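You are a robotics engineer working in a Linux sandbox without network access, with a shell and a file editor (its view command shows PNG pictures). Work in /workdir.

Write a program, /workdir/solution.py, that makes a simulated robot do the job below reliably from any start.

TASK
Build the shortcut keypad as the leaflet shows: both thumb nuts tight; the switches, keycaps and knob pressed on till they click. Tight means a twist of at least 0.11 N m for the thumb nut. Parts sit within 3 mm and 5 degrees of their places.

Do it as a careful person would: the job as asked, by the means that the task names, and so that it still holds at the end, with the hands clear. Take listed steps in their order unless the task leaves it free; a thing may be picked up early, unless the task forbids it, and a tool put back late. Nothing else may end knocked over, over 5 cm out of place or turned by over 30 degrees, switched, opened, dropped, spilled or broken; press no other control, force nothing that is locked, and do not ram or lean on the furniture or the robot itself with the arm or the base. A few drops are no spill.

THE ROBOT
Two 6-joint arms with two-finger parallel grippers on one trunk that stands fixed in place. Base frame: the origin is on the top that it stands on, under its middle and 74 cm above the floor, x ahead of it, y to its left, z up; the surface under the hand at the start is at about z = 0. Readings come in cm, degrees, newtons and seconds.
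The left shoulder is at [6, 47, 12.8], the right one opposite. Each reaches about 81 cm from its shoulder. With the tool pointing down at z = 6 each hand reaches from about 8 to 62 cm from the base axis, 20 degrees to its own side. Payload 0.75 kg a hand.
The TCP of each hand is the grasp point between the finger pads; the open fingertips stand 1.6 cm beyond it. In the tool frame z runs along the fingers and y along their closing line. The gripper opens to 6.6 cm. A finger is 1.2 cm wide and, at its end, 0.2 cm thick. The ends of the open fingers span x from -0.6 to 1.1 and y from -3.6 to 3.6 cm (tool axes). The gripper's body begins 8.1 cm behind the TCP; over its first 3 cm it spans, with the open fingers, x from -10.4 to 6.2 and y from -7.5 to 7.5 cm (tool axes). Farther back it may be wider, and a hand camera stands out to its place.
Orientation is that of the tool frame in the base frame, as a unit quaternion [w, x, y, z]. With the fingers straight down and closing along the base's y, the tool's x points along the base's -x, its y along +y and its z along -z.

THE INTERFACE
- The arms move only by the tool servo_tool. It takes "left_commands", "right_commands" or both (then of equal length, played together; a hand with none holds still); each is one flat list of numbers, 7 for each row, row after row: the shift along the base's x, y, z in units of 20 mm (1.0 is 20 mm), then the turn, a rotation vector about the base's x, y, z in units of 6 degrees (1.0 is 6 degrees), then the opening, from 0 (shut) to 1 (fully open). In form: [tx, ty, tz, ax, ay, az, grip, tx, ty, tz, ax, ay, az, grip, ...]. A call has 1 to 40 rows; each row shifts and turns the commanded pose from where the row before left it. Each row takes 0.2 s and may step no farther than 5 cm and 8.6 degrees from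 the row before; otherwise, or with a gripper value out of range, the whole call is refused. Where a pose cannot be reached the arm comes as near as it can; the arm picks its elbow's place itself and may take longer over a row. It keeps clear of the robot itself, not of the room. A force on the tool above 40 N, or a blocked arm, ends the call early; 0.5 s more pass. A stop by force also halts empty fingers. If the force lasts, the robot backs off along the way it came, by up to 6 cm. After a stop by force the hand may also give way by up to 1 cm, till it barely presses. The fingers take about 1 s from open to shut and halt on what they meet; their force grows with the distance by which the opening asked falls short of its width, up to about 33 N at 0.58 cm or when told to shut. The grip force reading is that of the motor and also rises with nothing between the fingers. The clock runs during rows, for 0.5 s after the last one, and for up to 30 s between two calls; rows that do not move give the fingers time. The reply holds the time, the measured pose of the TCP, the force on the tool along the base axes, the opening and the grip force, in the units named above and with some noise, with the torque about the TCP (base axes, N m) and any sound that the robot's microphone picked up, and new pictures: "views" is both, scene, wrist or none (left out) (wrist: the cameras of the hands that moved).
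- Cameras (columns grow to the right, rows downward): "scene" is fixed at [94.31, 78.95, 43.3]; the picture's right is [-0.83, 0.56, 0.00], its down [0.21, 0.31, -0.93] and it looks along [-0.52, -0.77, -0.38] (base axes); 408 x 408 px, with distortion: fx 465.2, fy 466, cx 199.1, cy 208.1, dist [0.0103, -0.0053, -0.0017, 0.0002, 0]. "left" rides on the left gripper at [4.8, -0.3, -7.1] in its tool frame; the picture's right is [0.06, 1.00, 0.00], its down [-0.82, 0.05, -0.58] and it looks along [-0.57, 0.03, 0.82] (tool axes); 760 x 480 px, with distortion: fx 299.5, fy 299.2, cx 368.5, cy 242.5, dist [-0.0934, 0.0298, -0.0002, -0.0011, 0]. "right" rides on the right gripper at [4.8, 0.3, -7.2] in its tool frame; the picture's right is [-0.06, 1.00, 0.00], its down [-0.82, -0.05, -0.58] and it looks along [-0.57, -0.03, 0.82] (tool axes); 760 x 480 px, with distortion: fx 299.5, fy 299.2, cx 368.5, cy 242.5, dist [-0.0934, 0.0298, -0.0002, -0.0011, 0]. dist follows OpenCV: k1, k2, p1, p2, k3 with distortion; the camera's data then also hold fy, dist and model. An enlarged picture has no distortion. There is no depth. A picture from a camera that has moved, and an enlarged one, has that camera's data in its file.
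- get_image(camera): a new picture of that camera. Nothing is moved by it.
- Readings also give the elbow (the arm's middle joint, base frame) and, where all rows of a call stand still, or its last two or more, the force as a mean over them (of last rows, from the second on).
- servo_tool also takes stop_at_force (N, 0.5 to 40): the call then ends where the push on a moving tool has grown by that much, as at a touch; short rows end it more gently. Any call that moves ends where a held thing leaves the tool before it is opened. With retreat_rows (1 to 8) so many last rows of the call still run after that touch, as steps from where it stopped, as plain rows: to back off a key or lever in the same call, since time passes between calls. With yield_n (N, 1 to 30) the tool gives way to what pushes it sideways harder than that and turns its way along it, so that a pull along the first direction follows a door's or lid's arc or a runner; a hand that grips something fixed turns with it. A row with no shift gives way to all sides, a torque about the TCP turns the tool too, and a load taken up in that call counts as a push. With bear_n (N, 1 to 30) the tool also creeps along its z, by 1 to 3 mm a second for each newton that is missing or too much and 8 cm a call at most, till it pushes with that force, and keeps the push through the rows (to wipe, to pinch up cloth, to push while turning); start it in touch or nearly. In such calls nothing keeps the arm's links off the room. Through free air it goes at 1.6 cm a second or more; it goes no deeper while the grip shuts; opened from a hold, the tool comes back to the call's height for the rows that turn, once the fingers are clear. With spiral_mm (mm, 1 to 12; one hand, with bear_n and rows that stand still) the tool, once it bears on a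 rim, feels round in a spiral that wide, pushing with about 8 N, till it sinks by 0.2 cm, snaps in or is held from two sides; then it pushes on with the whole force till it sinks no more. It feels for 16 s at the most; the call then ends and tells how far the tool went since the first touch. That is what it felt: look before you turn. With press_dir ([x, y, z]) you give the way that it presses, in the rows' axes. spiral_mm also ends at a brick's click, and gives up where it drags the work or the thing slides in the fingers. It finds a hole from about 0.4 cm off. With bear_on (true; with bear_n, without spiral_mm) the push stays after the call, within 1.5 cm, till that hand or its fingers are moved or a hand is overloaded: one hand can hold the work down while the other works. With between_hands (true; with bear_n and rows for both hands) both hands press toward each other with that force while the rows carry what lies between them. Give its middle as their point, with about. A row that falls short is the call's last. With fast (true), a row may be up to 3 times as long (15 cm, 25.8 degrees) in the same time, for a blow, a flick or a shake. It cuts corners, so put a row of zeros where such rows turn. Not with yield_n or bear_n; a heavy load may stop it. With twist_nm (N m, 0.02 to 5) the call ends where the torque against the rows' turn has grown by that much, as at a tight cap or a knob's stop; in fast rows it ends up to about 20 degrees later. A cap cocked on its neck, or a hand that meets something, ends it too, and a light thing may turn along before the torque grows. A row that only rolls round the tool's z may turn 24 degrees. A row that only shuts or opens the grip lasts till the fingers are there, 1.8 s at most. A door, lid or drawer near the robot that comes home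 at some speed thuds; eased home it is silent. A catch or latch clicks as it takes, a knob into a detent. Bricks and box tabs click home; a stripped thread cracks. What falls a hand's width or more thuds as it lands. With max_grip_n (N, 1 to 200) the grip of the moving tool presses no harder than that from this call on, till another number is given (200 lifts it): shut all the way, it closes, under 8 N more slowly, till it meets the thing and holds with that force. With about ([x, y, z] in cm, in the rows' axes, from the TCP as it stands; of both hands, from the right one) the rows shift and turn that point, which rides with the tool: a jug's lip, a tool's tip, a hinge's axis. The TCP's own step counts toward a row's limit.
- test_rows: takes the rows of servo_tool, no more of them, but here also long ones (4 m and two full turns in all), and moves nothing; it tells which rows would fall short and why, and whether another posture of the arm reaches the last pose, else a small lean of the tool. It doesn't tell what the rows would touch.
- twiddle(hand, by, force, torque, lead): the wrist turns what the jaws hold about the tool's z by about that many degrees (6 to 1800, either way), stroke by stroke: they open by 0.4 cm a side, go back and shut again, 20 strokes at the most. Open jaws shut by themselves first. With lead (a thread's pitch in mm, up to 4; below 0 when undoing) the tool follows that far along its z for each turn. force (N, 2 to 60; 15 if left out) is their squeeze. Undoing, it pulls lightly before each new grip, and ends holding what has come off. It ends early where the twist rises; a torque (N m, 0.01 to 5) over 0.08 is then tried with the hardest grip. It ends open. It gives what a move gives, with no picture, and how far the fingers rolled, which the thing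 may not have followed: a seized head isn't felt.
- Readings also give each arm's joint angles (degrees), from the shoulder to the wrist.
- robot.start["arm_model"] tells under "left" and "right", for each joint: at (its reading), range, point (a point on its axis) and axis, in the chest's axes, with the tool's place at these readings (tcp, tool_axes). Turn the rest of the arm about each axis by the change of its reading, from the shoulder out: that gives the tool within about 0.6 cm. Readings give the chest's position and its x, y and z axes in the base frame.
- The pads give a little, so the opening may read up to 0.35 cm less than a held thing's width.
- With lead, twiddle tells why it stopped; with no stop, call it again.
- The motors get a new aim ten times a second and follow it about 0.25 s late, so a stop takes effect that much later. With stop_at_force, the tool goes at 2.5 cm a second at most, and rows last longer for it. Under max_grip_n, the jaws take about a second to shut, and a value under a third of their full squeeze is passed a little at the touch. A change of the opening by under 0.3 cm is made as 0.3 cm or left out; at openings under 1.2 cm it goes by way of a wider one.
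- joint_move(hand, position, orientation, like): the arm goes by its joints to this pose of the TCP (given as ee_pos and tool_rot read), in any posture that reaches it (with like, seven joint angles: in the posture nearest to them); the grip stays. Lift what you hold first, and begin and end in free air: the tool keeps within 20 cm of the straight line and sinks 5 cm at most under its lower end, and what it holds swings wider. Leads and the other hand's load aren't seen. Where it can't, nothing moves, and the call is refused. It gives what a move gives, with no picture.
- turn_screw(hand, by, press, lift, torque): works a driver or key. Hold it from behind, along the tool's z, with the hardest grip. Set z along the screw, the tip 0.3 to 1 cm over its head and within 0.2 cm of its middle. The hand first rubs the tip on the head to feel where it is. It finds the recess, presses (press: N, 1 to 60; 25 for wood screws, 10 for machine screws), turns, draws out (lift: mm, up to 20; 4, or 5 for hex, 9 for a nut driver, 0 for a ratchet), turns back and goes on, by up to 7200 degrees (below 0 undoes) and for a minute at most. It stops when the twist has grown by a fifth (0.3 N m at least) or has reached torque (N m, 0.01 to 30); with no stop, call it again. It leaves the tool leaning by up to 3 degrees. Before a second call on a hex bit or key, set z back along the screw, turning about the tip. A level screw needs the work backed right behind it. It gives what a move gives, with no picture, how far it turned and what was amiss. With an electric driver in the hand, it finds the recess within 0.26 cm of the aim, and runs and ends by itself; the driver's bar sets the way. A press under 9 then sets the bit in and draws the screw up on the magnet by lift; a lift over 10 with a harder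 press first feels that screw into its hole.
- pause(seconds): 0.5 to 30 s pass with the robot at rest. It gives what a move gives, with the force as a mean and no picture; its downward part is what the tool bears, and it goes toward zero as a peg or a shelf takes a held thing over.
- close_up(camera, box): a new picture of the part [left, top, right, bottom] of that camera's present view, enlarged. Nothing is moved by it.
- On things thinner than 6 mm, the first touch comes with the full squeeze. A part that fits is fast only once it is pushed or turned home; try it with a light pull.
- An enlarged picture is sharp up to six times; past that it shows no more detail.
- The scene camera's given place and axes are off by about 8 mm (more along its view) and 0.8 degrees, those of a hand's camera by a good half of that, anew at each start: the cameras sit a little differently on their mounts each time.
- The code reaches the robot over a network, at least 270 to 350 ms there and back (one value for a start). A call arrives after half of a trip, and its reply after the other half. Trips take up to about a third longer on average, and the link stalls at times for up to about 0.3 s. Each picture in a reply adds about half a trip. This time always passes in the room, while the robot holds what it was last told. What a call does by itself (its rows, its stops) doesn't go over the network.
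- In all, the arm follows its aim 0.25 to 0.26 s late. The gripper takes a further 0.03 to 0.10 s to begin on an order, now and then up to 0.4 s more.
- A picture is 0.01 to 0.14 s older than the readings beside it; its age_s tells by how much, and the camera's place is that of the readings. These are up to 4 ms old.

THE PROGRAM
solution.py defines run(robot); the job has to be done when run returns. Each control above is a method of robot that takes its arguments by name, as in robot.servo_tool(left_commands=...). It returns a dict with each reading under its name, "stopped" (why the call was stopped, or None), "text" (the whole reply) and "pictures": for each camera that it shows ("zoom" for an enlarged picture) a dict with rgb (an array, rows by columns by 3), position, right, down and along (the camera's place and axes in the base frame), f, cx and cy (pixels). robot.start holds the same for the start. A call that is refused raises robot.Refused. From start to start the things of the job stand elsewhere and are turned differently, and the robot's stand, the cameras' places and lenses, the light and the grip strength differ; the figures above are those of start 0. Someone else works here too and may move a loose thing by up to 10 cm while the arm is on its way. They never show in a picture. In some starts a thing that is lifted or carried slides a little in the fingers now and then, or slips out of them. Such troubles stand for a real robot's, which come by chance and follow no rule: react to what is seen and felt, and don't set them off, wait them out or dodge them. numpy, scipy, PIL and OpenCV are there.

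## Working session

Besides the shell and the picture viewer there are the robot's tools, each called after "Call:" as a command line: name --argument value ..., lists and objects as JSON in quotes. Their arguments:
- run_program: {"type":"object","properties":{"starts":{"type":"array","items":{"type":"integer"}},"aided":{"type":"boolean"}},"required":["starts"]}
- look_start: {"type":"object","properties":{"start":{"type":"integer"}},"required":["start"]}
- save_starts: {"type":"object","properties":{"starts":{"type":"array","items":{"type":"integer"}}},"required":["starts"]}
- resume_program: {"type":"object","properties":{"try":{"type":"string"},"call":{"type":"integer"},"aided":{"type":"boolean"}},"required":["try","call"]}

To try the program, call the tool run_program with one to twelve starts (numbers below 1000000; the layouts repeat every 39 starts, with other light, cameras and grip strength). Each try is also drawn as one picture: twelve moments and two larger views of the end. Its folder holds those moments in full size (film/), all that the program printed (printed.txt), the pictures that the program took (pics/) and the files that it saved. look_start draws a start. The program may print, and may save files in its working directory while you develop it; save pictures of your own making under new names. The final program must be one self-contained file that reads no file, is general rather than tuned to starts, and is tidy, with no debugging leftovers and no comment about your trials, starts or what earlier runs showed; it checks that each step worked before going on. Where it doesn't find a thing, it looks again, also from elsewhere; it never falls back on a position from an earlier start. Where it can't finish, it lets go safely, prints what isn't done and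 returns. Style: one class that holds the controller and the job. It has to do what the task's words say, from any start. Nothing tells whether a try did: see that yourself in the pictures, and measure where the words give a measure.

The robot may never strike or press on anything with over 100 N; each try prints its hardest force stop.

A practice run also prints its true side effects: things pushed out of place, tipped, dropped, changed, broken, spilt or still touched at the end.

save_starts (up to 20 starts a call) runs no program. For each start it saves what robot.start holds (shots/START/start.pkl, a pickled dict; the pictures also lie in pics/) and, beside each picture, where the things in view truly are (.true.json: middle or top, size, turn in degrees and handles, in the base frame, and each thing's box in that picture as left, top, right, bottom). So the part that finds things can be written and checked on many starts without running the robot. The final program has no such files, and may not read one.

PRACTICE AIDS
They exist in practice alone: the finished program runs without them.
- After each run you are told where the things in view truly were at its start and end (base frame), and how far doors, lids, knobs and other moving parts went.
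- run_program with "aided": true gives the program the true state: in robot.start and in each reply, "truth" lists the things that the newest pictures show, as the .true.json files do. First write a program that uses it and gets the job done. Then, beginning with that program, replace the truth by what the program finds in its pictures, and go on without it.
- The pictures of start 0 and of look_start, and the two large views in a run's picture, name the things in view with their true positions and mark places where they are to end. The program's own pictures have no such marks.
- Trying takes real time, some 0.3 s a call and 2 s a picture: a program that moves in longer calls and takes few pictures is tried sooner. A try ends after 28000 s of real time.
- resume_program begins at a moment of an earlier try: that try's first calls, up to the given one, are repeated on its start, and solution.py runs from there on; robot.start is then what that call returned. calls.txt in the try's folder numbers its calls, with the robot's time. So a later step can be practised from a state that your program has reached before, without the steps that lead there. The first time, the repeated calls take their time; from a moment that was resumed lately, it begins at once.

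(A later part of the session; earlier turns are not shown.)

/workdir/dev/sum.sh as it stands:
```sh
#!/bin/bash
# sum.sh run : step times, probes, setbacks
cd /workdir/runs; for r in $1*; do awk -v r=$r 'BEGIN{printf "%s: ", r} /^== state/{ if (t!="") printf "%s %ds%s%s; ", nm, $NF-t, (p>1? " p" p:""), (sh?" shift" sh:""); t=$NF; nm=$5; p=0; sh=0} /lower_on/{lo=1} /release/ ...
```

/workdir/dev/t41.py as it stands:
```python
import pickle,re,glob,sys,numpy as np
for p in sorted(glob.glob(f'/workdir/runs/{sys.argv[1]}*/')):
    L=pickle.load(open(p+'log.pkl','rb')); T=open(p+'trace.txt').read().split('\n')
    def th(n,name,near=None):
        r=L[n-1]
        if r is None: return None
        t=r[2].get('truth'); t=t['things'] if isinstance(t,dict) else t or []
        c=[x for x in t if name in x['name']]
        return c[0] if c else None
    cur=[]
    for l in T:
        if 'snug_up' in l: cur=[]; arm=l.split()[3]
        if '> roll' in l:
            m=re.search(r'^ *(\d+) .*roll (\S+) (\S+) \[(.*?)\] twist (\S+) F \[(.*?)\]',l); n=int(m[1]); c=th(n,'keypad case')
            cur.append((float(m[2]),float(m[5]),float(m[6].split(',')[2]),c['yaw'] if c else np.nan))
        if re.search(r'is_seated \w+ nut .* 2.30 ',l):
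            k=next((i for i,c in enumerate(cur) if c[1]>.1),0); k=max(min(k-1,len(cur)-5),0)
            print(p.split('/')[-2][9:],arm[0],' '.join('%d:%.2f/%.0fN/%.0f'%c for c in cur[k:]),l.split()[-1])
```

Call:
run_program --starts '[22,23,24,25,26,28,29,30,31,32,33,34]' --aided true

```text
start 22: the program ran to its end; ended at 1462 s after 783 calls; force stops 0; side effects: none; picture: runs/033_start22/film.png
truly, at the start (base frame, cm): keypad case middle [51.1, -6.3, 1.6], turned 83.0 degrees; brass weight middle [55.7, -32.2, 0.9], turned 116.0 degrees; keypad board middle [50.3, -34.8, 2.0], turned 116.0 degrees; switch plate middle [43.9, -38.0, 1.5], turned 116.0 degrees; thumb nut middle [57.3, 12.2, 1.1], turned 94.0 degrees; thumb nut middle [56.8, 18.7, 1.1], turned 94.0 degrees; key switch middle [51.4, 11.2, 1.2], turned 94.0 degrees; key switch middle [51.0, 16.2, 1.2], turned 94.0 degrees; key switch middle [50.6, 21.2, 1.2], turned 94.0 degrees; key switch middle [50.2, 26.2, 1.2], turned 94.0 degrees; red keycap middle [44.8, 20.8, 1.0], turned 94.0 degrees; yellow keycap middle [45.6, 10.8, 1.0], turned 94.0 degrees; green keycap middle [44.4, 25.7, 1.0], turned 94.0 degrees; blue keycap middle [45.2, 15.8, 1.0], turned 94.0 degrees; volume knob middle [56.3, 25.7, 1.3], turned 94.0 degrees; leaflet middle [17.7, -8.3, 13.3], turned 96.0 degrees
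truly, at the end (base frame, cm): keypad case middle [34.7, 2.6, 1.6], turned 89.0 degrees; switch plate middle [34.7, 2.7, 2.0], turned 89.0 degrees; thumb nut middle [34.1, -6.0, 3.0], turned 54.0 degrees; thumb nut middle [34.3, 11.2, 3.0], turned 81.0 degrees; key switch middle [34.7, 4.5, 2.5], turned 89.0 degrees; red keycap middle [34.6, -2.7, 3.5], turned 88.0 degrees; yellow keycap middle [34.6, -0.3, 3.5], turned 88.0 degrees; green keycap middle [34.7, 2.1, 3.5], turned 89.0 degrees; blue keycap middle [34.7, 4.5, 3.5], turned 89.0 degrees; volume knob middle [34.8, 7.7, 3.3], turned 92.0 degrees; yellow t-shirt middle [32.9, 40.2, 3.1], its own corners (two of the hem, then the upper outer ends) [[29.5, 43.0, 0.2], [35.3, 41.9, 0.1], [41.5, 43.4, 0.1], [28.1, 36.5, 0.1]], the middle of its top edge [38.5, 38.6, 2.2], 20% lying open; keypad board tray middle [49.7, -35.1, 0.7], turned 116.0 degrees; keypad switch tray middle [51.6, 18.8, 0.6], turned 94.0 degrees; folded yellow t-shirt middle [49.2, 64.7, 3.5], turned 91.0 degrees; shirt tray middle [49.5, 64.2, 0.6], turned 90.0 degrees; leaflet middle [17.7, -8.3, 13.3], turned 96.0 degrees
The keypad is built.
mounted 14 cpu 60

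start 23: the program ran to its end; ended at 1729 s after 889 calls; force stops 0; side effects: none; picture: runs/033_start23/film.png
truly, at the start (base frame, cm): keypad case middle [48.8, -7.3, 1.6], turned 93.0 degrees; brass weight middle [59.6, -34.8, 0.9], turned 82.0 degrees; keypad board middle [53.6, -34.0, 2.0], turned 82.0 degrees; switch plate middle [46.5, -33.0, 1.5], turned 82.0 degrees; thumb nut middle [56.5, 13.0, 1.1], turned 96.0 degrees; thumb nut middle [55.8, 19.5, 1.1], turned 96.0 degrees; key switch middle [50.6, 11.9, 1.2], turned 96.0 degrees; key switch middle [50.0, 16.8, 1.2], turned 96.0 degrees; key switch middle [49.5, 21.8, 1.2], turned 96.0 degrees; key switch middle [48.9, 26.8, 1.2], turned 96.0 degrees; red keycap middle [43.7, 21.2, 1.0], turned 96.0 degrees; yellow keycap middle [44.8, 11.2, 1.0], turned 96.0 degrees; green keycap middle [43.1, 26.1, 1.0], turned 96.0 degrees; blue keycap middle [44.3, 16.2, 1.0], turned 96.0 degrees; volume knob middle [55.0, 26.5, 1.3], turned 96.0 degrees; leaflet middle [18.6, -7.1, 13.3], turned 95.0 degrees
truly, at the end (base frame, cm): keypad case middle [33.5, 1.8, 1.6], turned 95.0 degrees; switch plate middle [33.4, 1.8, 2.0], turned 95.0 degrees; thumb nut middle [33.7, -6.8, 3.0], turned 82.0 degrees; thumb nut middle [32.2, 10.3, 3.0], turned 80.0 degrees; key switch middle [33.5, 1.2, 2.5], turned 95.0 degrees; key switch middle [33.7, -1.2, 2.5], turned 95.0 degrees; key switch middle [33.3, 3.5, 2.5], turned 95.0 degrees; red keycap middle [33.9, -3.6, 3.5], turned 95.0 degrees; yellow keycap middle [33.7, -1.2, 3.5], turned 95.0 degrees; green keycap middle [33.5, 1.2, 3.5], turned 95.0 degrees; blue keycap middle [33.3, 3.5, 3.5], turned 95.0 degrees; volume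 knob middle [33.0, 6.9, 3.3], turned 81.0 degrees; keypad board tray middle [52.9, -33.9, 0.7], turned 82.0 degrees; keypad switch tray middle [50.5, 19.4, 0.6], turned 96.0 degrees; leaflet middle [18.6, -7.1, 13.3], turned 95.0 degrees
Setback with the knob: the knob does not go onto its seat.
Setback with the knob: the knob does not go onto its seat.
The keypad is built.
mounted 14 cpu 80

start 24: the program ran to its end; ended at 1422 s after 755 calls; force stops 0; side effects: none; picture: runs/033_start24/film.png
truly, at the start (base frame, cm): keypad case middle [48.8, -5.9, 1.6], turned 74.0 degrees; brass weight middle [56.0, -32.3, 0.9], turned 101.0 degrees; keypad board middle [50.1, -33.4, 2.0], turned 101.0 degrees; switch plate middle [43.0, -34.7, 1.5], turned 101.0 degrees; thumb nut middle [56.7, 12.0, 1.1], turned 90.0 degrees; thumb nut middle [56.7, 18.5, 1.1], turned 90.0 degrees; key switch middle [50.7, 11.5, 1.2], turned 90.0 degrees; key switch middle [50.7, 16.5, 1.2], turned 90.0 degrees; key switch middle [50.7, 21.5, 1.2], turned 90.0 degrees; key switch middle [50.7, 26.5, 1.2], turned 90.0 degrees; red keycap middle [44.9, 21.5, 1.0], turned 90.0 degrees; yellow keycap middle [44.9, 11.5, 1.0], turned 90.0 degrees; green keycap middle [44.9, 26.5, 1.0], turned 90.0 degrees; blue keycap middle [44.9, 16.5, 1.0], turned 90.0 degrees; volume knob middle [56.7, 25.5, 1.3], turned 90.0 degrees; leaflet middle [19.5, -4.9, 13.3], turned 95.0 degrees
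truly, at the end (base frame, cm): keypad case middle [34.3, 3.0, 1.6], turned 95.0 degrees; switch plate middle [34.4, 3.0, 2.0], turned 95.0 degrees; thumb nut middle [34.5, -5.6, 3.0], turned 58.0 degrees; thumb nut middle [33.1, 11.5, 3.0], turned 83.0 degrees; key switch middle [34.2, 4.8, 2.5], turned 95.0 degrees; key switch middle [34.6, 0.0, 2.5], turned 95.0 degrees; key switch middle [34.8, -2.4, 2.5], turned 95.0 degrees; key switch middle [34.4, 2.4, 2.5], turned 95.0 degrees; red keycap middle [34.8, -2.4, 3.5], turned 94.0 degrees; yellow keycap middle [34.6, 0.0, 3.5], turned 95.0 degrees; green keycap middle [34.4, 2.4, 3.5], turned 94.0 degrees; blue keycap middle [34.2, 4.8, 3.5], turned 94.0 degrees; volume knob middle [34.0, 8.0, 3.3], turned 95.0 degrees; keypad board tray middle [49.1, -33.6, 0.7], turned 101.0 degrees; keypad switch tray middle [51.3, 19.0, 0.6], turned 90.0 degrees; leaflet middle [19.5, -4.9, 13.3], turned 95.0 degrees
The keypad is built.
mounted 14 cpu 58

start 25: the program ran to its end; ended at 2252 s after 1167 calls; force stops 0; side effects: none; picture: runs/033_start25/film.png
truly, at the start (base frame, cm): keypad case middle [49.4, 8.6, 1.6], turned 99.0 degrees; brass weight middle [59.0, -22.1, 0.9], turned 71.0 degrees; keypad board middle [53.3, -20.1, 2.0], turned 71.0 degrees; switch plate middle [46.5, -17.8, 1.5], turned 71.0 degrees; thumb nut middle [60.3, 27.9, 1.1], turned 97.0 degrees; thumb nut middle [59.4, 34.3, 1.1], turned 97.0 degrees; key switch middle [54.4, 26.6, 1.2], turned 97.0 degrees; key switch middle [53.7, 31.6, 1.2], turned 97.0 degrees; key switch middle [53.1, 36.6, 1.2], turned 97.0 degrees; key switch middle [52.5, 41.5, 1.2], turned 97.0 degrees; red keycap middle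 [47.4, 35.8, 1.0], turned 97.0 degrees; yellow keycap middle [48.6, 25.9, 1.0], turned 97.0 degrees; green keycap middle [46.7, 40.8, 1.0], turned 97.0 degrees; blue keycap middle [48.0, 30.9, 1.0], turned 97.0 degrees; volume knob middle [58.6, 41.3, 1.3], turned 97.0 degrees; leaflet middle [21.0, 8.4, 13.3], turned 96.0 degrees
truly, at the end (base frame, cm): keypad case middle [36.9, 16.4, 1.6], turned 93.0 degrees; switch plate middle [36.9, 16.3, 2.0], turned 93.0 degrees; thumb nut middle [36.8, 7.8, 3.0], turned 56.0 degrees; thumb nut middle [36.0, 25.0, 3.0], turned 77.0 degrees; key switch middle [36.8, 18.1, 2.5], turned 93.0 degrees; red keycap middle [37.1, 10.9, 3.5], turned 92.0 degrees; yellow keycap middle [37.0, 13.3, 3.5], turned 92.0 degrees; green keycap middle [36.9, 15.7, 3.5], turned 92.0 degrees; blue keycap middle [36.8, 18.1, 3.5], turned 93.0 degrees; volume knob middle [36.6, 21.5, 3.3], turned 94.0 degrees; keypad switch tray middle [54.2, 34.2, 0.6], turned 97.0 degrees; keypad board tray middle [52.5, -19.9, 0.7], turned 71.0 degrees; yellow t-shirt middle [32.9, 55.2, 3.1], its own corners (two of the hem, then the upper outer ends) [[29.5, 58.0, 0.2], [35.3, 56.9, 0.1], [41.5, 58.4, 0.1], [28.1, 51.5, 0.1]], the middle of its top edge [38.5, 53.6, 2.2], 20% lying open; leaflet middle [21.0, 8.4, 13.3], turned 96.0 degrees
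Setback with the switch plate: the right hand was stopped (stopped in row 11 (right hand): the held thing left the tool; the commanded pose is now the measured one).
Setback with the thumb nut: the thumb nut does not go onto its seat.
Setback with the thumb nut: the thumb nut does not go onto its seat.
Setback with the thumb nut: the thumb nut does not go onto its seat.
Setback with the knob: the knob does not go onto its seat.
Setback with the knob: the knob does not go onto its seat.
The keypad is built.
mounted 14 cpu 87

start 26: the program ran to its end; ended at 2585 s after 1350 calls; force stops 0; side effects: none; picture: runs/033_start26/film.png
truly, at the start (base frame, cm): keypad case middle [50.6, -6.8, 1.6], turned 97.0 degrees; brass weight middle [58.8, -31.4, 0.9], turned 93.0 degrees; keypad board middle [52.8, -31.7, 2.0], turned 93.0 degrees; switch plate middle [45.6, -32.0, 1.5], turned 93.0 degrees; thumb nut middle [58.3, 11.1, 1.1], turned 83.0 degrees; thumb nut middle [59.0, 17.6, 1.1], turned 83.0 degrees; key switch middle [52.3, 11.3, 1.2], turned 83.0 degrees; key switch middle [52.8, 16.3, 1.2], turned 83.0 degrees; key switch middle [53.4, 21.2, 1.2], turned 83.0 degrees; key switch middle [54.0, 26.2, 1.2], turned 83.0 degrees; red keycap middle [47.6, 21.9, 1.0], turned 83.0 degrees; yellow keycap middle [46.5, 12.0, 1.0], turned 83.0 degrees; green keycap middle [48.2, 26.9, 1.0], turned 83.0 degrees; blue keycap middle [47.1, 16.9, 1.0], turned 83.0 degrees; volume knob middle [59.8, 24.5, 1.3], turned 83.0 degrees; leaflet middle [21.5, -8.8, 13.3], turned 97.0 degrees
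truly, at the end (base frame, cm): keypad case middle [34.8, 9.1, 1.6], turned 96.0 degrees; keypad board middle [34.8, 9.1, 2.3], turned 96.0 degrees; switch plate middle [34.8, 9.1, 2.0], turned 96.0 degrees; thumb nut middle [35.2, 0.5, 3.0], turned -12.0 degrees; thumb nut middle [33.4, 17.6, 3.0], turned 53.0 degrees; key switch middle [34.9, 8.5, 2.5], turned 96.0 degrees; key switch middle [34.6, 10.9, 2.5], turned 6.0 degrees; key switch middle [35.4, 3.7, 2.5], turned 96.0 degrees; key switch middle [35.1, 6.1, 2.5], turned 96.0 degrees; red keycap middle [40.8, 7.9, 0.6], turned 114.0 degrees; yellow keycap middle [46.4, 12.8, 1.0], turned 82.0 degrees; green keycap middle [48.5, 27.7, 1.0], turned 82.0 degrees; blue keycap middle [47.1, 17.8, 1.0], turned 82.0 degrees; volume knob middle [60.1, 25.0, 1.3], turned 82.0 degrees; yellow t-shirt middle [32.9, 40.2, 3.1], its own corners (two of the hem, then the upper outer ends) [[29.5, 43.0, 0.2], [35.3, 41.9, 0.1], [41.5, 43.4, 0.1], [28.1, 36.5, 0.1]], the middle of its top edge [38.5, 38.6, 2.2], 20% lying open; keypad board tray middle [51.7, -31.7, 0.7], turned 93.0 degrees
Setback with the key switch: the key switch is not where it was expected.
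Setback with the red keycap: the left hand was stopped (stopped in row 13 (left hand): the held thing left the tool; the commanded pose is now the measured one).
Setback with the red keycap: the red keycap does not go onto its seat.
Setback with the red keycap: the red keycap does not go onto its seat.
Setback with the red keycap: the red keycap does not go onto its seat.
Setback with the red keycap: the red keycap does not go onto its seat.
Setback with the red keycap: the red keycap does not go onto its seat.
Setback with the red keycap: the red keycap does not go onto its seat.
Setback with the red keycap: the fingers missed the red keycap.
Stopped, as the red keycap could not be mounted. Not mounted: red keycap, yellow keycap, green keycap, blue keycap, knob.
mounted 9 cpu 86

start 28: the program ran to its end; ended at 1504 s after 743 calls; force stops 0; side effects: none; picture: runs/033_start28/film.png
truly, at the start (base frame, cm): keypad case middle [51.0, 7.6, 1.6], turned 87.0 degrees; brass weight middle [55.9, -19.8, 0.9], turned 82.0 degrees; keypad board middle [49.9, -18.9, 2.0], turned 82.0 degrees; switch plate middle [42.8, -17.9, 1.5], turned 82.0 degrees; thumb nut middle [56.7, 27.0, 1.1], turned 90.0 degrees; thumb nut middle [56.7, 33.5, 1.1], turned 90.0 degrees; key switch middle [50.7, 26.5, 1.2], turned 90.0 degrees; key switch middle [50.7, 31.5, 1.2], turned 90.0 degrees; key switch middle [50.7, 36.5, 1.2], turned 90.0 degrees; key switch middle [50.7, 41.5, 1.2], turned 90.0 degrees; red keycap middle [44.9, 36.5, 1.0], turned 90.0 degrees; yellow keycap middle [44.9, 26.5, 1.0], turned 90.0 degrees; green keycap middle [44.9, 41.5, 1.0], turned 90.0 degrees; blue keycap middle [44.9, 31.5, 1.0], turned 90.0 degrees; volume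 knob middle [56.7, 40.5, 1.3], turned 90.0 degrees; leaflet middle [23.2, 6.6, 13.3], turned 92.0 degrees
truly, at the end (base frame, cm): keypad case middle [39.8, 8.0, 1.6], turned 92.0 degrees; switch plate middle [39.8, 7.9, 2.0], turned 92.0 degrees; thumb nut middle [39.6, -0.6, 3.0], turned 107.0 degrees; thumb nut middle [39.1, 16.6, 3.0], turned 78.0 degrees; key switch middle [39.8, 9.7, 2.5], turned 92.0 degrees; red keycap middle [40.0, 2.5, 3.5], turned 92.0 degrees; yellow keycap middle [39.9, 4.9, 3.5], turned 92.0 degrees; green keycap middle [39.9, 7.3, 3.5], turned 91.0 degrees; blue keycap middle [39.8, 9.7, 3.5], turned 92.0 degrees; volume knob middle [39.7, 13.0, 3.3], turned 90.0 degrees; keypad switch tray middle [51.5, 34.0, 0.6], turned 90.0 degrees; keypad board tray middle [49.2, -18.8, 0.7], turned 82.0 degrees; yellow t-shirt middle [32.9, 55.2, 3.1], its own corners (two of the hem, then the upper outer ends) [[29.5, 58.0, 0.2], [35.3, 56.9, 0.1], [41.5, 58.4, 0.1], [28.1, 51.5, 0.1]], the middle of its top edge [38.5, 53.6, 2.2], 20% lying open; leaflet middle [23.2, 6.6, 13.3], turned 92.0 degrees
Setback with the thumb nut: the thumb nut is not where it was expected.
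The keypad is built.
mounted 14 cpu 77

start 29: the program ran to its end; ended at 1399 s after 717 calls; force stops 0; side effects: none; picture: runs/033_start29/film.png
truly, at the start (base frame, cm): keypad case middle [50.7, 2.5, 1.6], turned 64.0 degrees; brass weight middle [55.7, -26.0, 0.9], turned 76.0 degrees; keypad board middle [49.9, -24.6, 2.0], turned 76.0 degrees; switch plate middle [42.9, -22.8, 1.5], turned 76.0 degrees; thumb nut middle [57.7, 21.3, 1.1], turned 87.0 degrees; thumb nut middle [58.1, 27.8, 1.1], turned 87.0 degrees; key switch middle [51.7, 21.1, 1.2], turned 87.0 degrees; key switch middle [52.0, 26.1, 1.2], turned 87.0 degrees; key switch middle [52.3, 31.1, 1.2], turned 87.0 degrees; key switch middle [52.5, 36.1, 1.2], turned 87.0 degrees; red keycap middle [46.5, 31.4, 1.0], turned 87.0 degrees; yellow keycap middle [45.9, 21.4, 1.0], turned 87.0 degrees; green keycap middle [46.7, 36.4, 1.0], turned 87.0 degrees; blue keycap middle [46.2, 26.4, 1.0], turned 87.0 degrees; volume knob middle [58.5, 34.8, 1.3], turned 87.0 degrees; leaflet middle [20.3, 2.9, 13.3], turned 84.0 degrees
truly, at the end (base frame, cm): keypad case middle [38.2, 4.8, 1.6], turned 83.0 degrees; switch plate middle [38.2, 4.7, 2.0], turned 83.0 degrees; thumb nut middle [36.8, -3.7, 3.0], turned 71.0 degrees; thumb nut middle [38.7, 13.4, 3.0], turned 73.0 degrees; key switch middle [38.4, 6.5, 2.5], turned 83.0 degrees; red keycap middle [37.6, -0.7, 3.5], turned 83.0 degrees; yellow keycap middle [37.9, 1.7, 3.5], turned 83.0 degrees; green keycap middle [38.2, 4.1, 3.5], turned 83.0 degrees; blue keycap middle [38.4, 6.5, 3.5], turned 83.0 degrees; volume knob middle [38.9, 9.8, 3.3], turned 63.0 degrees; keypad switch tray middle [52.9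, 28.6, 0.6], turned 87.0 degrees; keypad board tray middle [49.1, -24.4, 0.7], turned 76.0 degrees; yellow t-shirt middle [32.9, 50.2, 3.1], its own corners (two of the hem, then the upper outer ends) [[29.5, 53.0, 0.2], [35.3, 51.9, 0.1], [41.5, 53.4, 0.1], [28.1, 46.5, 0.1]], the middle of its top edge [38.5, 48.6, 2.2], 20% lying open; leaflet middle [20.3, 2.9, 13.3], turned 84.0 degrees
The keypad is built.
mounted 14 cpu 69

start 30: the program ran to its end; ended at 1530 s after 810 calls; force stops 0; side effects: none; picture: runs/033_start30/film.png
truly, at the start (base frame, cm): keypad case middle [52.0, -7.9, 1.6], turned 102.0 degrees; brass weight middle [58.3, -36.5, 0.9], turned 83.0 degrees; keypad board middle [52.3, -35.8, 2.0], turned 83.0 degrees; switch plate middle [45.2, -35.0, 1.5], turned 83.0 degrees; thumb nut middle [56.3, 12.2, 1.1], turned 88.0 degrees; thumb nut middle [56.6, 18.7, 1.1], turned 88.0 degrees; key switch middle [50.3, 11.9, 1.2], turned 88.0 degrees; key switch middle [50.5, 16.9, 1.2], turned 88.0 degrees; key switch middle [50.7, 21.9, 1.2], turned 88.0 degrees; key switch middle [50.8, 26.9, 1.2], turned 88.0 degrees; red keycap middle [44.9, 22.1, 1.0], turned 88.0 degrees; yellow keycap middle [44.5, 12.1, 1.0], turned 88.0 degrees; green keycap middle [45.0, 27.1, 1.0], turned 88.0 degrees; blue keycap middle [44.7, 17.1, 1.0], turned 88.0 degrees; volume knob middle [56.8, 25.7, 1.3], turned 88.0 degrees; leaflet middle [17.7, -8.0, 13.3], turned 91.0 degrees
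truly, at the end (base frame, cm): keypad case middle [34.4, 3.7, 1.6], turned 92.0 degrees; switch plate middle [34.3, 3.7, 2.0], turned 92.0 degrees; thumb nut middle [34.2, -4.9, 3.0], turned 53.0 degrees; thumb nut middle [33.5, 12.3, 3.0], turned 81.0 degrees; key switch middle [34.3, 5.5, 2.5], turned 93.0 degrees; key switch middle [34.4, 3.1, 2.5], turned 92.0 degrees; red keycap middle [34.5, -1.7, 3.5], turned 92.0 degrees; yellow keycap middle [34.4, 0.7, 3.5], turned 92.0 degrees; green keycap middle [34.4, 3.1, 3.5], turned 92.0 degrees; blue keycap middle [34.3, 5.5, 3.5], turned 92.0 degrees; volume knob middle [34.1, 8.8, 3.3], turned 91.0 degrees; yellow t-shirt middle [32.9, 40.2, 3.1], its own corners (two of the hem, then the upper outer ends) [[29.5, 43.0, 0.2], [35.3, 41.9, 0.1], [41.5, 43.4, 0.1], [28.1, 36.5, 0.1]], the middle of its top edge [38.5, 38.6, 2.2], 20% lying open; keypad board tray middle [51.6, -35.7, 0.7], turned 83.0 degrees; keypad switch tray middle [51.3, 19.3, 0.6], turned 88.0 degrees; leaflet middle [17.7, -8.0, 13.3], turned 91.0 degrees
Setback with the knob: the knob does not go onto its seat.
Setback with the knob: the knob does not go onto its seat.
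The keypad is built.
mounted 14 cpu 78

start 31: the program ran to its end; ended at 1357 s after 736 calls; force stops 0; side effects: none; picture: runs/033_start31/film.png
truly, at the start (base frame, cm): keypad case middle [50.2, -8.9, 1.6], turned 69.0 degrees; brass weight middle [57.0, -34.8, 0.9], turned 93.0 degrees; keypad board middle [51.0, -35.0, 2.0], turned 93.0 degrees; switch plate middle [43.8, -35.4, 1.5], turned 93.0 degrees; thumb nut middle [55.1, 11.7, 1.1], turned 85.0 degrees; thumb nut middle [55.6, 18.2, 1.1], turned 85.0 degrees; key switch middle [49.1, 11.7, 1.2], turned 85.0 degrees; key switch middle [49.5, 16.7, 1.2], turned 85.0 degrees; key switch middle [49.9, 21.6, 1.2], turned 85.0 degrees; key switch middle [50.3, 26.6, 1.2], turned 85.0 degrees; red keycap middle [44.1, 22.1, 1.0], turned 85.0 degrees; yellow keycap middle [43.3, 12.2, 1.0], turned 85.0 degrees; green keycap middle [44.5, 27.1, 1.0], turned 85.0 degrees; blue keycap middle [43.7, 17.1, 1.0], turned 85.0 degrees; volume knob middle [56.2, 25.1, 1.3], turned 85.0 degrees; leaflet middle [21.8, -10.1, 13.3], turned 99.0 degrees
truly, at the end (base frame, cm): keypad case middle [34.3, 9.5, 1.6], turned 101.0 degrees; switch plate middle [34.3, 9.5, 2.0], turned 101.0 degrees; thumb nut middle [35.5, 0.9, 3.0], turned 61.0 degrees; thumb nut middle [32.2, 17.8, 3.0], turned 88.0 degrees; key switch middle [33.9, 11.2, 2.5], turned 101.0 degrees; red keycap middle [35.4, 4.2, 3.5], turned 102.0 degrees; yellow keycap middle [34.9, 6.5, 3.5], turned 102.0 degrees; green keycap middle [34.4, 8.9, 3.5], turned 101.0 degrees; blue keycap middle [33.9, 11.2, 3.5], turned 102.0 degrees; volume knob middle [33.3, 14.5, 3.3], turned 101.0 degrees; yellow t-shirt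 middle [32.9, 40.2, 3.1], its own corners (two of the hem, then the upper outer ends) [[29.5, 43.0, 0.2], [35.3, 41.9, 0.1], [41.5, 43.4, 0.1], [28.1, 36.5, 0.1]], the middle of its top edge [38.5, 38.6, 2.2], 20% lying open; keypad board tray middle [50.2, -35.1, 0.7], turned 93.0 degrees; keypad switch tray middle [50.5, 19.1, 0.6], turned 85.0 degrees; leaflet middle [21.8, -10.1, 13.3], turned 99.0 degrees
The keypad is built.
mounted 14 cpu 70

start 32: the program ran to its end; ended at 1454 s after 733 calls; force stops 0; side effects: none; picture: runs/033_start32/film.png
truly, at the start (base frame, cm): keypad case middle [50.9, 1.2, 1.6], turned 82.0 degrees; brass weight middle [56.7, -27.3, 0.9], turned 76.0 degrees; keypad board middle [50.8, -25.8, 2.0], turned 76.0 degrees; switch plate middle [43.9, -24.1, 1.5], turned 76.0 degrees; thumb nut middle [56.7, 22.0, 1.1], turned 90.0 degrees; thumb nut middle [56.7, 28.5, 1.1], turned 90.0 degrees; key switch middle [50.7, 21.5, 1.2], turned 90.0 degrees; key switch middle [50.7, 26.5, 1.2], turned 90.0 degrees; key switch middle [50.7, 31.5, 1.2], turned 90.0 degrees; key switch middle [50.7, 36.5, 1.2], turned 90.0 degrees; red keycap middle [44.9, 31.5, 1.0], turned 90.0 degrees; yellow keycap middle [44.9, 21.5, 1.0], turned 90.0 degrees; green keycap middle [44.9, 36.5, 1.0], turned 90.0 degrees; blue keycap middle [44.9, 26.5, 1.0], turned 90.0 degrees; volume knob middle [56.7, 35.5, 1.3], turned 90.0 degrees; leaflet middle [20.4, 5.5, 13.3], turned 96.0 degrees
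truly, at the end (base frame, cm): keypad case middle [38.7, 4.7, 1.6], turned 83.0 degrees; switch plate middle [38.7, 4.7, 2.0], turned 83.0 degrees; thumb nut middle [37.1, -3.8, 3.0], turned -43.0 degrees; thumb nut middle [39.2, 13.3, 3.0], turned 69.0 degrees; key switch middle [38.9, 6.5, 2.5], turned 83.0 degrees; red keycap middle [38.0, -0.6, 3.5], turned 83.0 degrees; yellow keycap middle [38.3, 1.8, 3.5], turned 82.0 degrees; green keycap middle [38.6, 4.1, 3.5], turned 82.0 degrees; blue keycap middle [38.9, 6.5, 3.5], turned 83.0 degrees; volume knob middle [39.3, 9.8, 3.3], turned 84.0 degrees; keypad switch tray middle [51.5, 29.0, 0.6], turned 90.0 degrees; keypad board tray middle [50.0, -25.6, 0.7], turned 76.0 degrees; yellow t-shirt middle [32.9, 50.2, 3.1], its own corners (two of the hem, then the upper outer ends) [[29.5, 53.0, 0.2], [35.3, 51.9, 0.1], [41.5, 53.4, 0.1], [28.1, 46.5, 0.1]], the middle of its top edge [38.5, 48.6, 2.2], 20% lying open; leaflet middle [20.4, 5.5, 13.3], turned 96.0 degrees; folded yellow t-shirt middle [49.2, 74.7, 3.5], turned 91.0 degrees; shirt tray middle [49.5, 74.2, 0.6], turned 90.0 degrees
Setback with the thumb nut: the thumb nut is not where it was expected.
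The keypad is built.
mounted 14 cpu 76

start 33: the program ran to its end; ended at 1407 s after 706 calls; force stops 0; side effects: none; picture: runs/033_start33/film.png
truly, at the start (base frame, cm): keypad case middle [49.2, -6.1, 1.6], turned 86.0 degrees; brass weight middle [55.7, -35.8, 0.9], turned 91.0 degrees; keypad board middle [49.6, -36.0, 2.0], turned 91.0 degrees; switch plate middle [42.5, -36.1, 1.5], turned 91.0 degrees; thumb nut middle [58.8, 11.8, 1.1], turned 89.0 degrees; thumb nut middle [58.9, 18.3, 1.1], turned 89.0 degrees; key switch middle [52.8, 11.4, 1.2], turned 89.0 degrees; key switch middle [52.8, 16.4, 1.2], turned 89.0 degrees; key switch middle [52.9, 21.4, 1.2], turned 89.0 degrees; key switch middle [53.0, 26.4, 1.2], turned 89.0 degrees; red keycap middle [47.1, 21.4, 1.0], turned 89.0 degrees; yellow keycap middle [47.0, 11.4, 1.0], turned 89.0 degrees; green keycap middle [47.2, 26.4, 1.0], turned 89.0 degrees; blue keycap middle [47.0, 16.4, 1.0], turned 89.0 degrees; volume knob middle [59.0, 25.3, 1.3], turned 89.0 degrees; leaflet middle [20.4, -4.2, 13.3], turned 92.0 degrees
truly, at the end (base frame, cm): keypad case middle [38.7, 4.0, 1.6], turned 87.0 degrees; switch plate middle [38.7, 4.0, 2.0], turned 87.0 degrees; thumb nut middle [37.7, -4.6, 3.0], turned 45.0 degrees; thumb nut middle [38.7, 12.6, 3.0], turned 46.0 degrees; key switch middle [38.8, 5.8, 2.5], turned 87.0 degrees; key switch middle [38.5, 1.0, 2.5], turned 86.0 degrees; key switch middle [38.4, -1.4, 2.5], turned 87.0 degrees; key switch middle [38.7, 3.4, 2.5], turned 87.0 degrees; red keycap middle [38.4, -1.4, 3.5], turned 87.0 degrees; yellow keycap middle [38.5, 1.0, 3.5], turned 86.0 degrees; green keycap middle [38.7, 3.4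, 3.5], turned 86.0 degrees; blue keycap middle [38.8, 5.8, 3.5], turned 87.0 degrees; volume knob middle [39.0, 9.1, 3.3], turned -21.0 degrees; yellow t-shirt middle [32.9, 40.2, 3.1], its own corners (two of the hem, then the upper outer ends) [[29.5, 43.0, 0.2], [35.3, 41.9, 0.1], [41.5, 43.4, 0.1], [28.1, 36.5, 0.1]], the middle of its top edge [38.5, 38.6, 2.2], 20% lying open; keypad board tray middle [48.6, -36.0, 0.7], turned 91.0 degrees; keypad switch tray middle [53.7, 18.8, 0.6], turned 89.0 degrees
The keypad is built.
mounted 14 cpu 68

start 34: the program ran to its end; ended at 1439 s after 755 calls; force stops 0; side effects: none; picture: runs/033_start34/film.png
truly, at the start (base frame, cm): keypad case middle [51.8, 3.1, 1.6], turned 99.0 degrees; brass weight middle [57.5, -22.8, 0.9], turned 84.0 degrees; keypad board middle [51.5, -22.1, 2.0], turned 84.0 degrees; switch plate middle [44.3, -21.3, 1.5], turned 84.0 degrees; thumb nut middle [56.0, 21.7, 1.1], turned 90.0 degrees; thumb nut middle [56.0, 28.2, 1.1], turned 90.0 degrees; key switch middle [50.0, 21.1, 1.2], turned 90.0 degrees; key switch middle [50.0, 26.1, 1.2], turned 90.0 degrees; key switch middle [49.9, 31.1, 1.2], turned 90.0 degrees; key switch middle [49.9, 36.1, 1.2], turned 90.0 degrees; red keycap middle [44.1, 31.1, 1.0], turned 90.0 degrees; yellow keycap middle [44.2, 21.1, 1.0], turned 90.0 degrees; green keycap middle [44.1, 36.1, 1.0], turned 90.0 degrees; blue keycap middle [44.2, 26.1, 1.0], turned 90.0 degrees; volume knob middle [55.9, 35.2, 1.3], turned 90.0 degrees; leaflet middle [19.1, 0.0, 13.3], turned 100.0 degrees
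truly, at the end (base frame, cm): keypad case middle [37.6, 4.2, 1.6], turned 88.0 degrees; switch plate middle [37.7, 4.2, 2.0], turned 88.0 degrees; thumb nut middle [36.8, -4.4, 3.0], turned 75.0 degrees; thumb nut middle [37.5, 12.8, 3.0], turned 70.0 degrees; key switch middle [37.8, 6.0, 2.5], turned 88.0 degrees; red keycap middle [37.5, -1.2, 3.5], turned 87.0 degrees; yellow keycap middle [37.6, 1.2, 3.5], turned 88.0 degrees; green keycap middle [37.7, 3.6, 3.5], turned 87.0 degrees; blue keycap middle [37.8, 6.0, 3.5], turned 88.0 degrees; volume knob middle [37.9, 9.3, 3.3], turned 100.0 degrees; keypad switch tray middle [50.8, 28.6, 0.6], turned 90.0 degrees; yellow t-shirt middle [32.9, 50.2, 3.1], its own corners (two of the hem, then the upper outer ends) [[29.5, 53.0, 0.2], [35.3, 51.9, 0.1], [41.5, 53.4, 0.1], [28.1, 46.5, 0.1]], the middle of its top edge [38.5, 48.6, 2.2], 20% lying open; keypad board tray middle [50.1, -21.9, 0.7], turned 84.0 degrees; leaflet middle [19.1, 0.0, 13.3], turned 100.0 degrees
Setback with the switch plate: the right hand was stopped (stopped in row 8 (right hand): the held thing left the tool; the commanded pose is now the measured one).
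Setback with the knob: the knob does not go onto its seat.
The keypad is built.
mounted 14 cpu 74
```

```bash
cd /workdir; dev/sum.sh 033; python3 dev/t41.py 033 | tail -30
```

```text
033_start22: weight 118s shift1; board 57s; plate 61s; nut 288s p4; nut 246s; switch 71s; switch 64s p3; switch 68s; switch 64s p2; red 73s; yellow 78s; green 81s; blue 63s p2; knob 75s; 
033_start23: weight 126s shift1; board 54s; plate 63s; nut 243s; nut 290s; switch 86s shift1; switch 81s p2; switch 72s; switch 79s p3; red 71s; yellow 74s; green 77s; blue 77s; [S@787] [S@835] knob 282s p12; 
033_start24: weight 59s; board 54s; plate 57s; nut 310s shift1; nut 278s p3; switch 77s; switch 78s; switch 54s; switch 52s; red 76s; yellow 70s; green 56s; blue 69s; knob 79s; 
033_start25: weight 126s shift1; board 69s p2; [S@115] plate 264s p15; nut 241s; [S@431] [S@492] [S@554] nut 603s p16 shift1; switch 50s; switch 58s; switch 59s; switch 83s; red 110s p3; yellow 97s p3; green 84s; blue 65s p2; [S@1065] [S@1116] knob 291s p12; 
033_start26: weight 109s shift1; board 49s; plate 64s; nut 238s; nut 344s p3 shift1; [S@459] switch 57s; switch 47s; switch 48s; switch 87s p3; [S@596] [S@709] [S@837] [S@957] [S@1078] [S@1190] [S@1321] [S@1345] red 1489s p102; 
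033_start28: weight 108s shift1; board 61s; plate 56s; nut 237s; [S@242] nut 316s p2; switch 103s shift1; switch 64s; switch 76s; switch 49s; red 90s; yellow 80s; green 49s; blue 76s; knob 86s; 
033_start29: weight 110s shift1; board 55s; plate 96s p3; nut 231s; nut 245s p2; switch 130s p2 shift2; switch 63s; switch 55s; switch 49s; red 53s; yellow 65s; green 51s; blue 67s; knob 78s; 
033_start30: weight 91s shift1; board 56s; plate 55s; nut 224s; nut 266s; switch 86s shift1; switch 51s; switch 71s; switch 58s p2; red 64s; yellow 50s; green 71s; blue 68s; [S@718] [S@761] knob 261s p11; 
033_start31: weight 82s shift1; board 51s; plate 57s; nut 256s; nut 319s p3 shift1; switch 72s; switch 50s; switch 48s; switch 49s; red 62s; yellow 68s; green 61s; blue 49s; knob 76s; 
033_start32: weight 113s shift1; board 61s; plate 56s; nut 232s; [S@251] nut 282s; switch 91s p3; switch 47s; switch 69s p2; switch 65s; red 84s; yellow 78s; green 82s; blue 51s; knob 91s; 
033_start33: weight 123s shift1; board 65s; plate 61s; nut 248s p2; nut 257s; switch 77s; switch 64s; switch 58s; switch 55s; red 72s; yellow 59s; green 64s; blue 52s; knob 94s; 
033_start34: weight 117s shift1; board 58s; [S@104] plate 88s; nut 224s; nut 253s; switch 57s p2; switch 75s p3; switch 49s; switch 47s; red 62s; yellow 56s; green 74s; blue 62s; [S@711] knob 165s p6; 
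22 l 15:-0.01/6N/90 15:0.01/6N/90 15:0.15/6N/90 4:0.21/6N/90 4:0.28/8N/90 True
22 r 15:0.02/10N/89 15:0.15/10N/89 4:0.17/7N/89 4:0.24/7N/89 4:0.31/7N/89 True
23 l 15:0.02/3N/89 15:0.14/0N/89 4:0.17/3N/89 4:0.25/1N/89 4:0.20/4N/89 4:0.32/3N/89 True
23 r 15:0.05/7N/90 15:0.13/5N/90 4:0.18/6N/90 4:0.26/5N/89 4:0.24/5N/89 True
24 l 15:0.12/5N/94 15:0.18/4N/94 4:0.24/8N/94 4:0.28/3N/94 True
24 r 15:0.07/4N/94 15:0.11/4N/94 15:0.04/4N/94 15:0.06/5N/94 15:0.06/8N/95 15:0.02/5N/95 15:0.11/5N/95 15:0.02/4N/95 15:0.03/4N/95 15:0.16/7N/95 4:0.25/3N/95 4:0.27/2N/94 True
25 l 15:0.09/5N/86 15:0.22/4N/86 4:0.21/2N/86 4:0.14/4N/86 4:0.00/3N/86 15:0.28/3N/86 True
25 l 15:0.01/8N/93 15:0.04/7N/93 15:0.09/6N/93 15:0.24/10N/93 4:0.28/6N/93 True
26 l 15:0.05/7N/94 15:0.08/2N/94 15:0.15/5N/94 4:0.24/2N/94 4:0.32/8N/94 True
26 l 15:0.28/10N/95 True
28 l 15:0.08/6N/76 15:0.07/9N/76 15:0.20/4N/76 4:0.20/7N/76 4:0.33/7N/76 True
28 r 15:0.04/4N/75 15:0.14/5N/75 4:0.15/6N/75 4:0.22/5N/75 4:0.24/7N/75 4:0.31/7N/75 True
29 l 15:0.09/9N/82 15:0.15/6N/82 4:0.18/8N/82 4:0.22/8N/82 4:0.28/8N/82 True
29 r 15:0.01/2N/82 15:0.04/3N/82 15:0.17/4N/82 4:0.24/3N/81 4:0.27/5N/81 True
30 l 15:0.04/3N/90 15:0.14/4N/90 4:0.18/1N/90 4:0.25/1N/90 4:0.27/2N/90 True
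30 r 15:0.01/6N/91 15:-0.02/6N/91 15:0.05/7N/91 15:0.23/6N/91 4:0.32/4N/91 True
31 l 15:0.08/3N/93 15:0.13/3N/93 4:0.10/2N/93 15:0.21/3N/93 4:0.25/1N/93 True
31 l 15:0.11/7N/101 15:0.18/13N/101 4:0.22/5N/101 4:0.15/11N/101 4:0.05/4N/101 15:0.30/3N/101 True
32 l 15:0.01/4N/83 15:0.13/3N/83 4:0.17/4N/83 4:0.24/10N/83 4:0.34/8N/83 True
32 r 15:0.07/9N/83 15:0.16/4N/83 4:0.22/7N/83 4:0.23/7N/83 4:0.23/6N/83 4:0.31/7N/83 True
33 l 15:-0.03/5N/88 15:0.04/4N/88 15:0.19/5N/87 4:0.22/8N/87 4:0.34/7N/87 True
33 r 15:0.05/4N/87 15:0.18/3N/87 4:0.17/8N/87 4:0.25/8N/87 4:0.27/8N/87 True
34 l 15:0.04/7N/87 15:0.20/5N/87 4:0.18/5N/87 4:0.14/5N/87 4:0.03/5N/87 15:0.30/5N/86 True
34 r 15:0.07/9N/88 15:0.00/5N/88 15:0.10/6N/88 15:0.24/6N/88 4:0.27/6N/88 True
```

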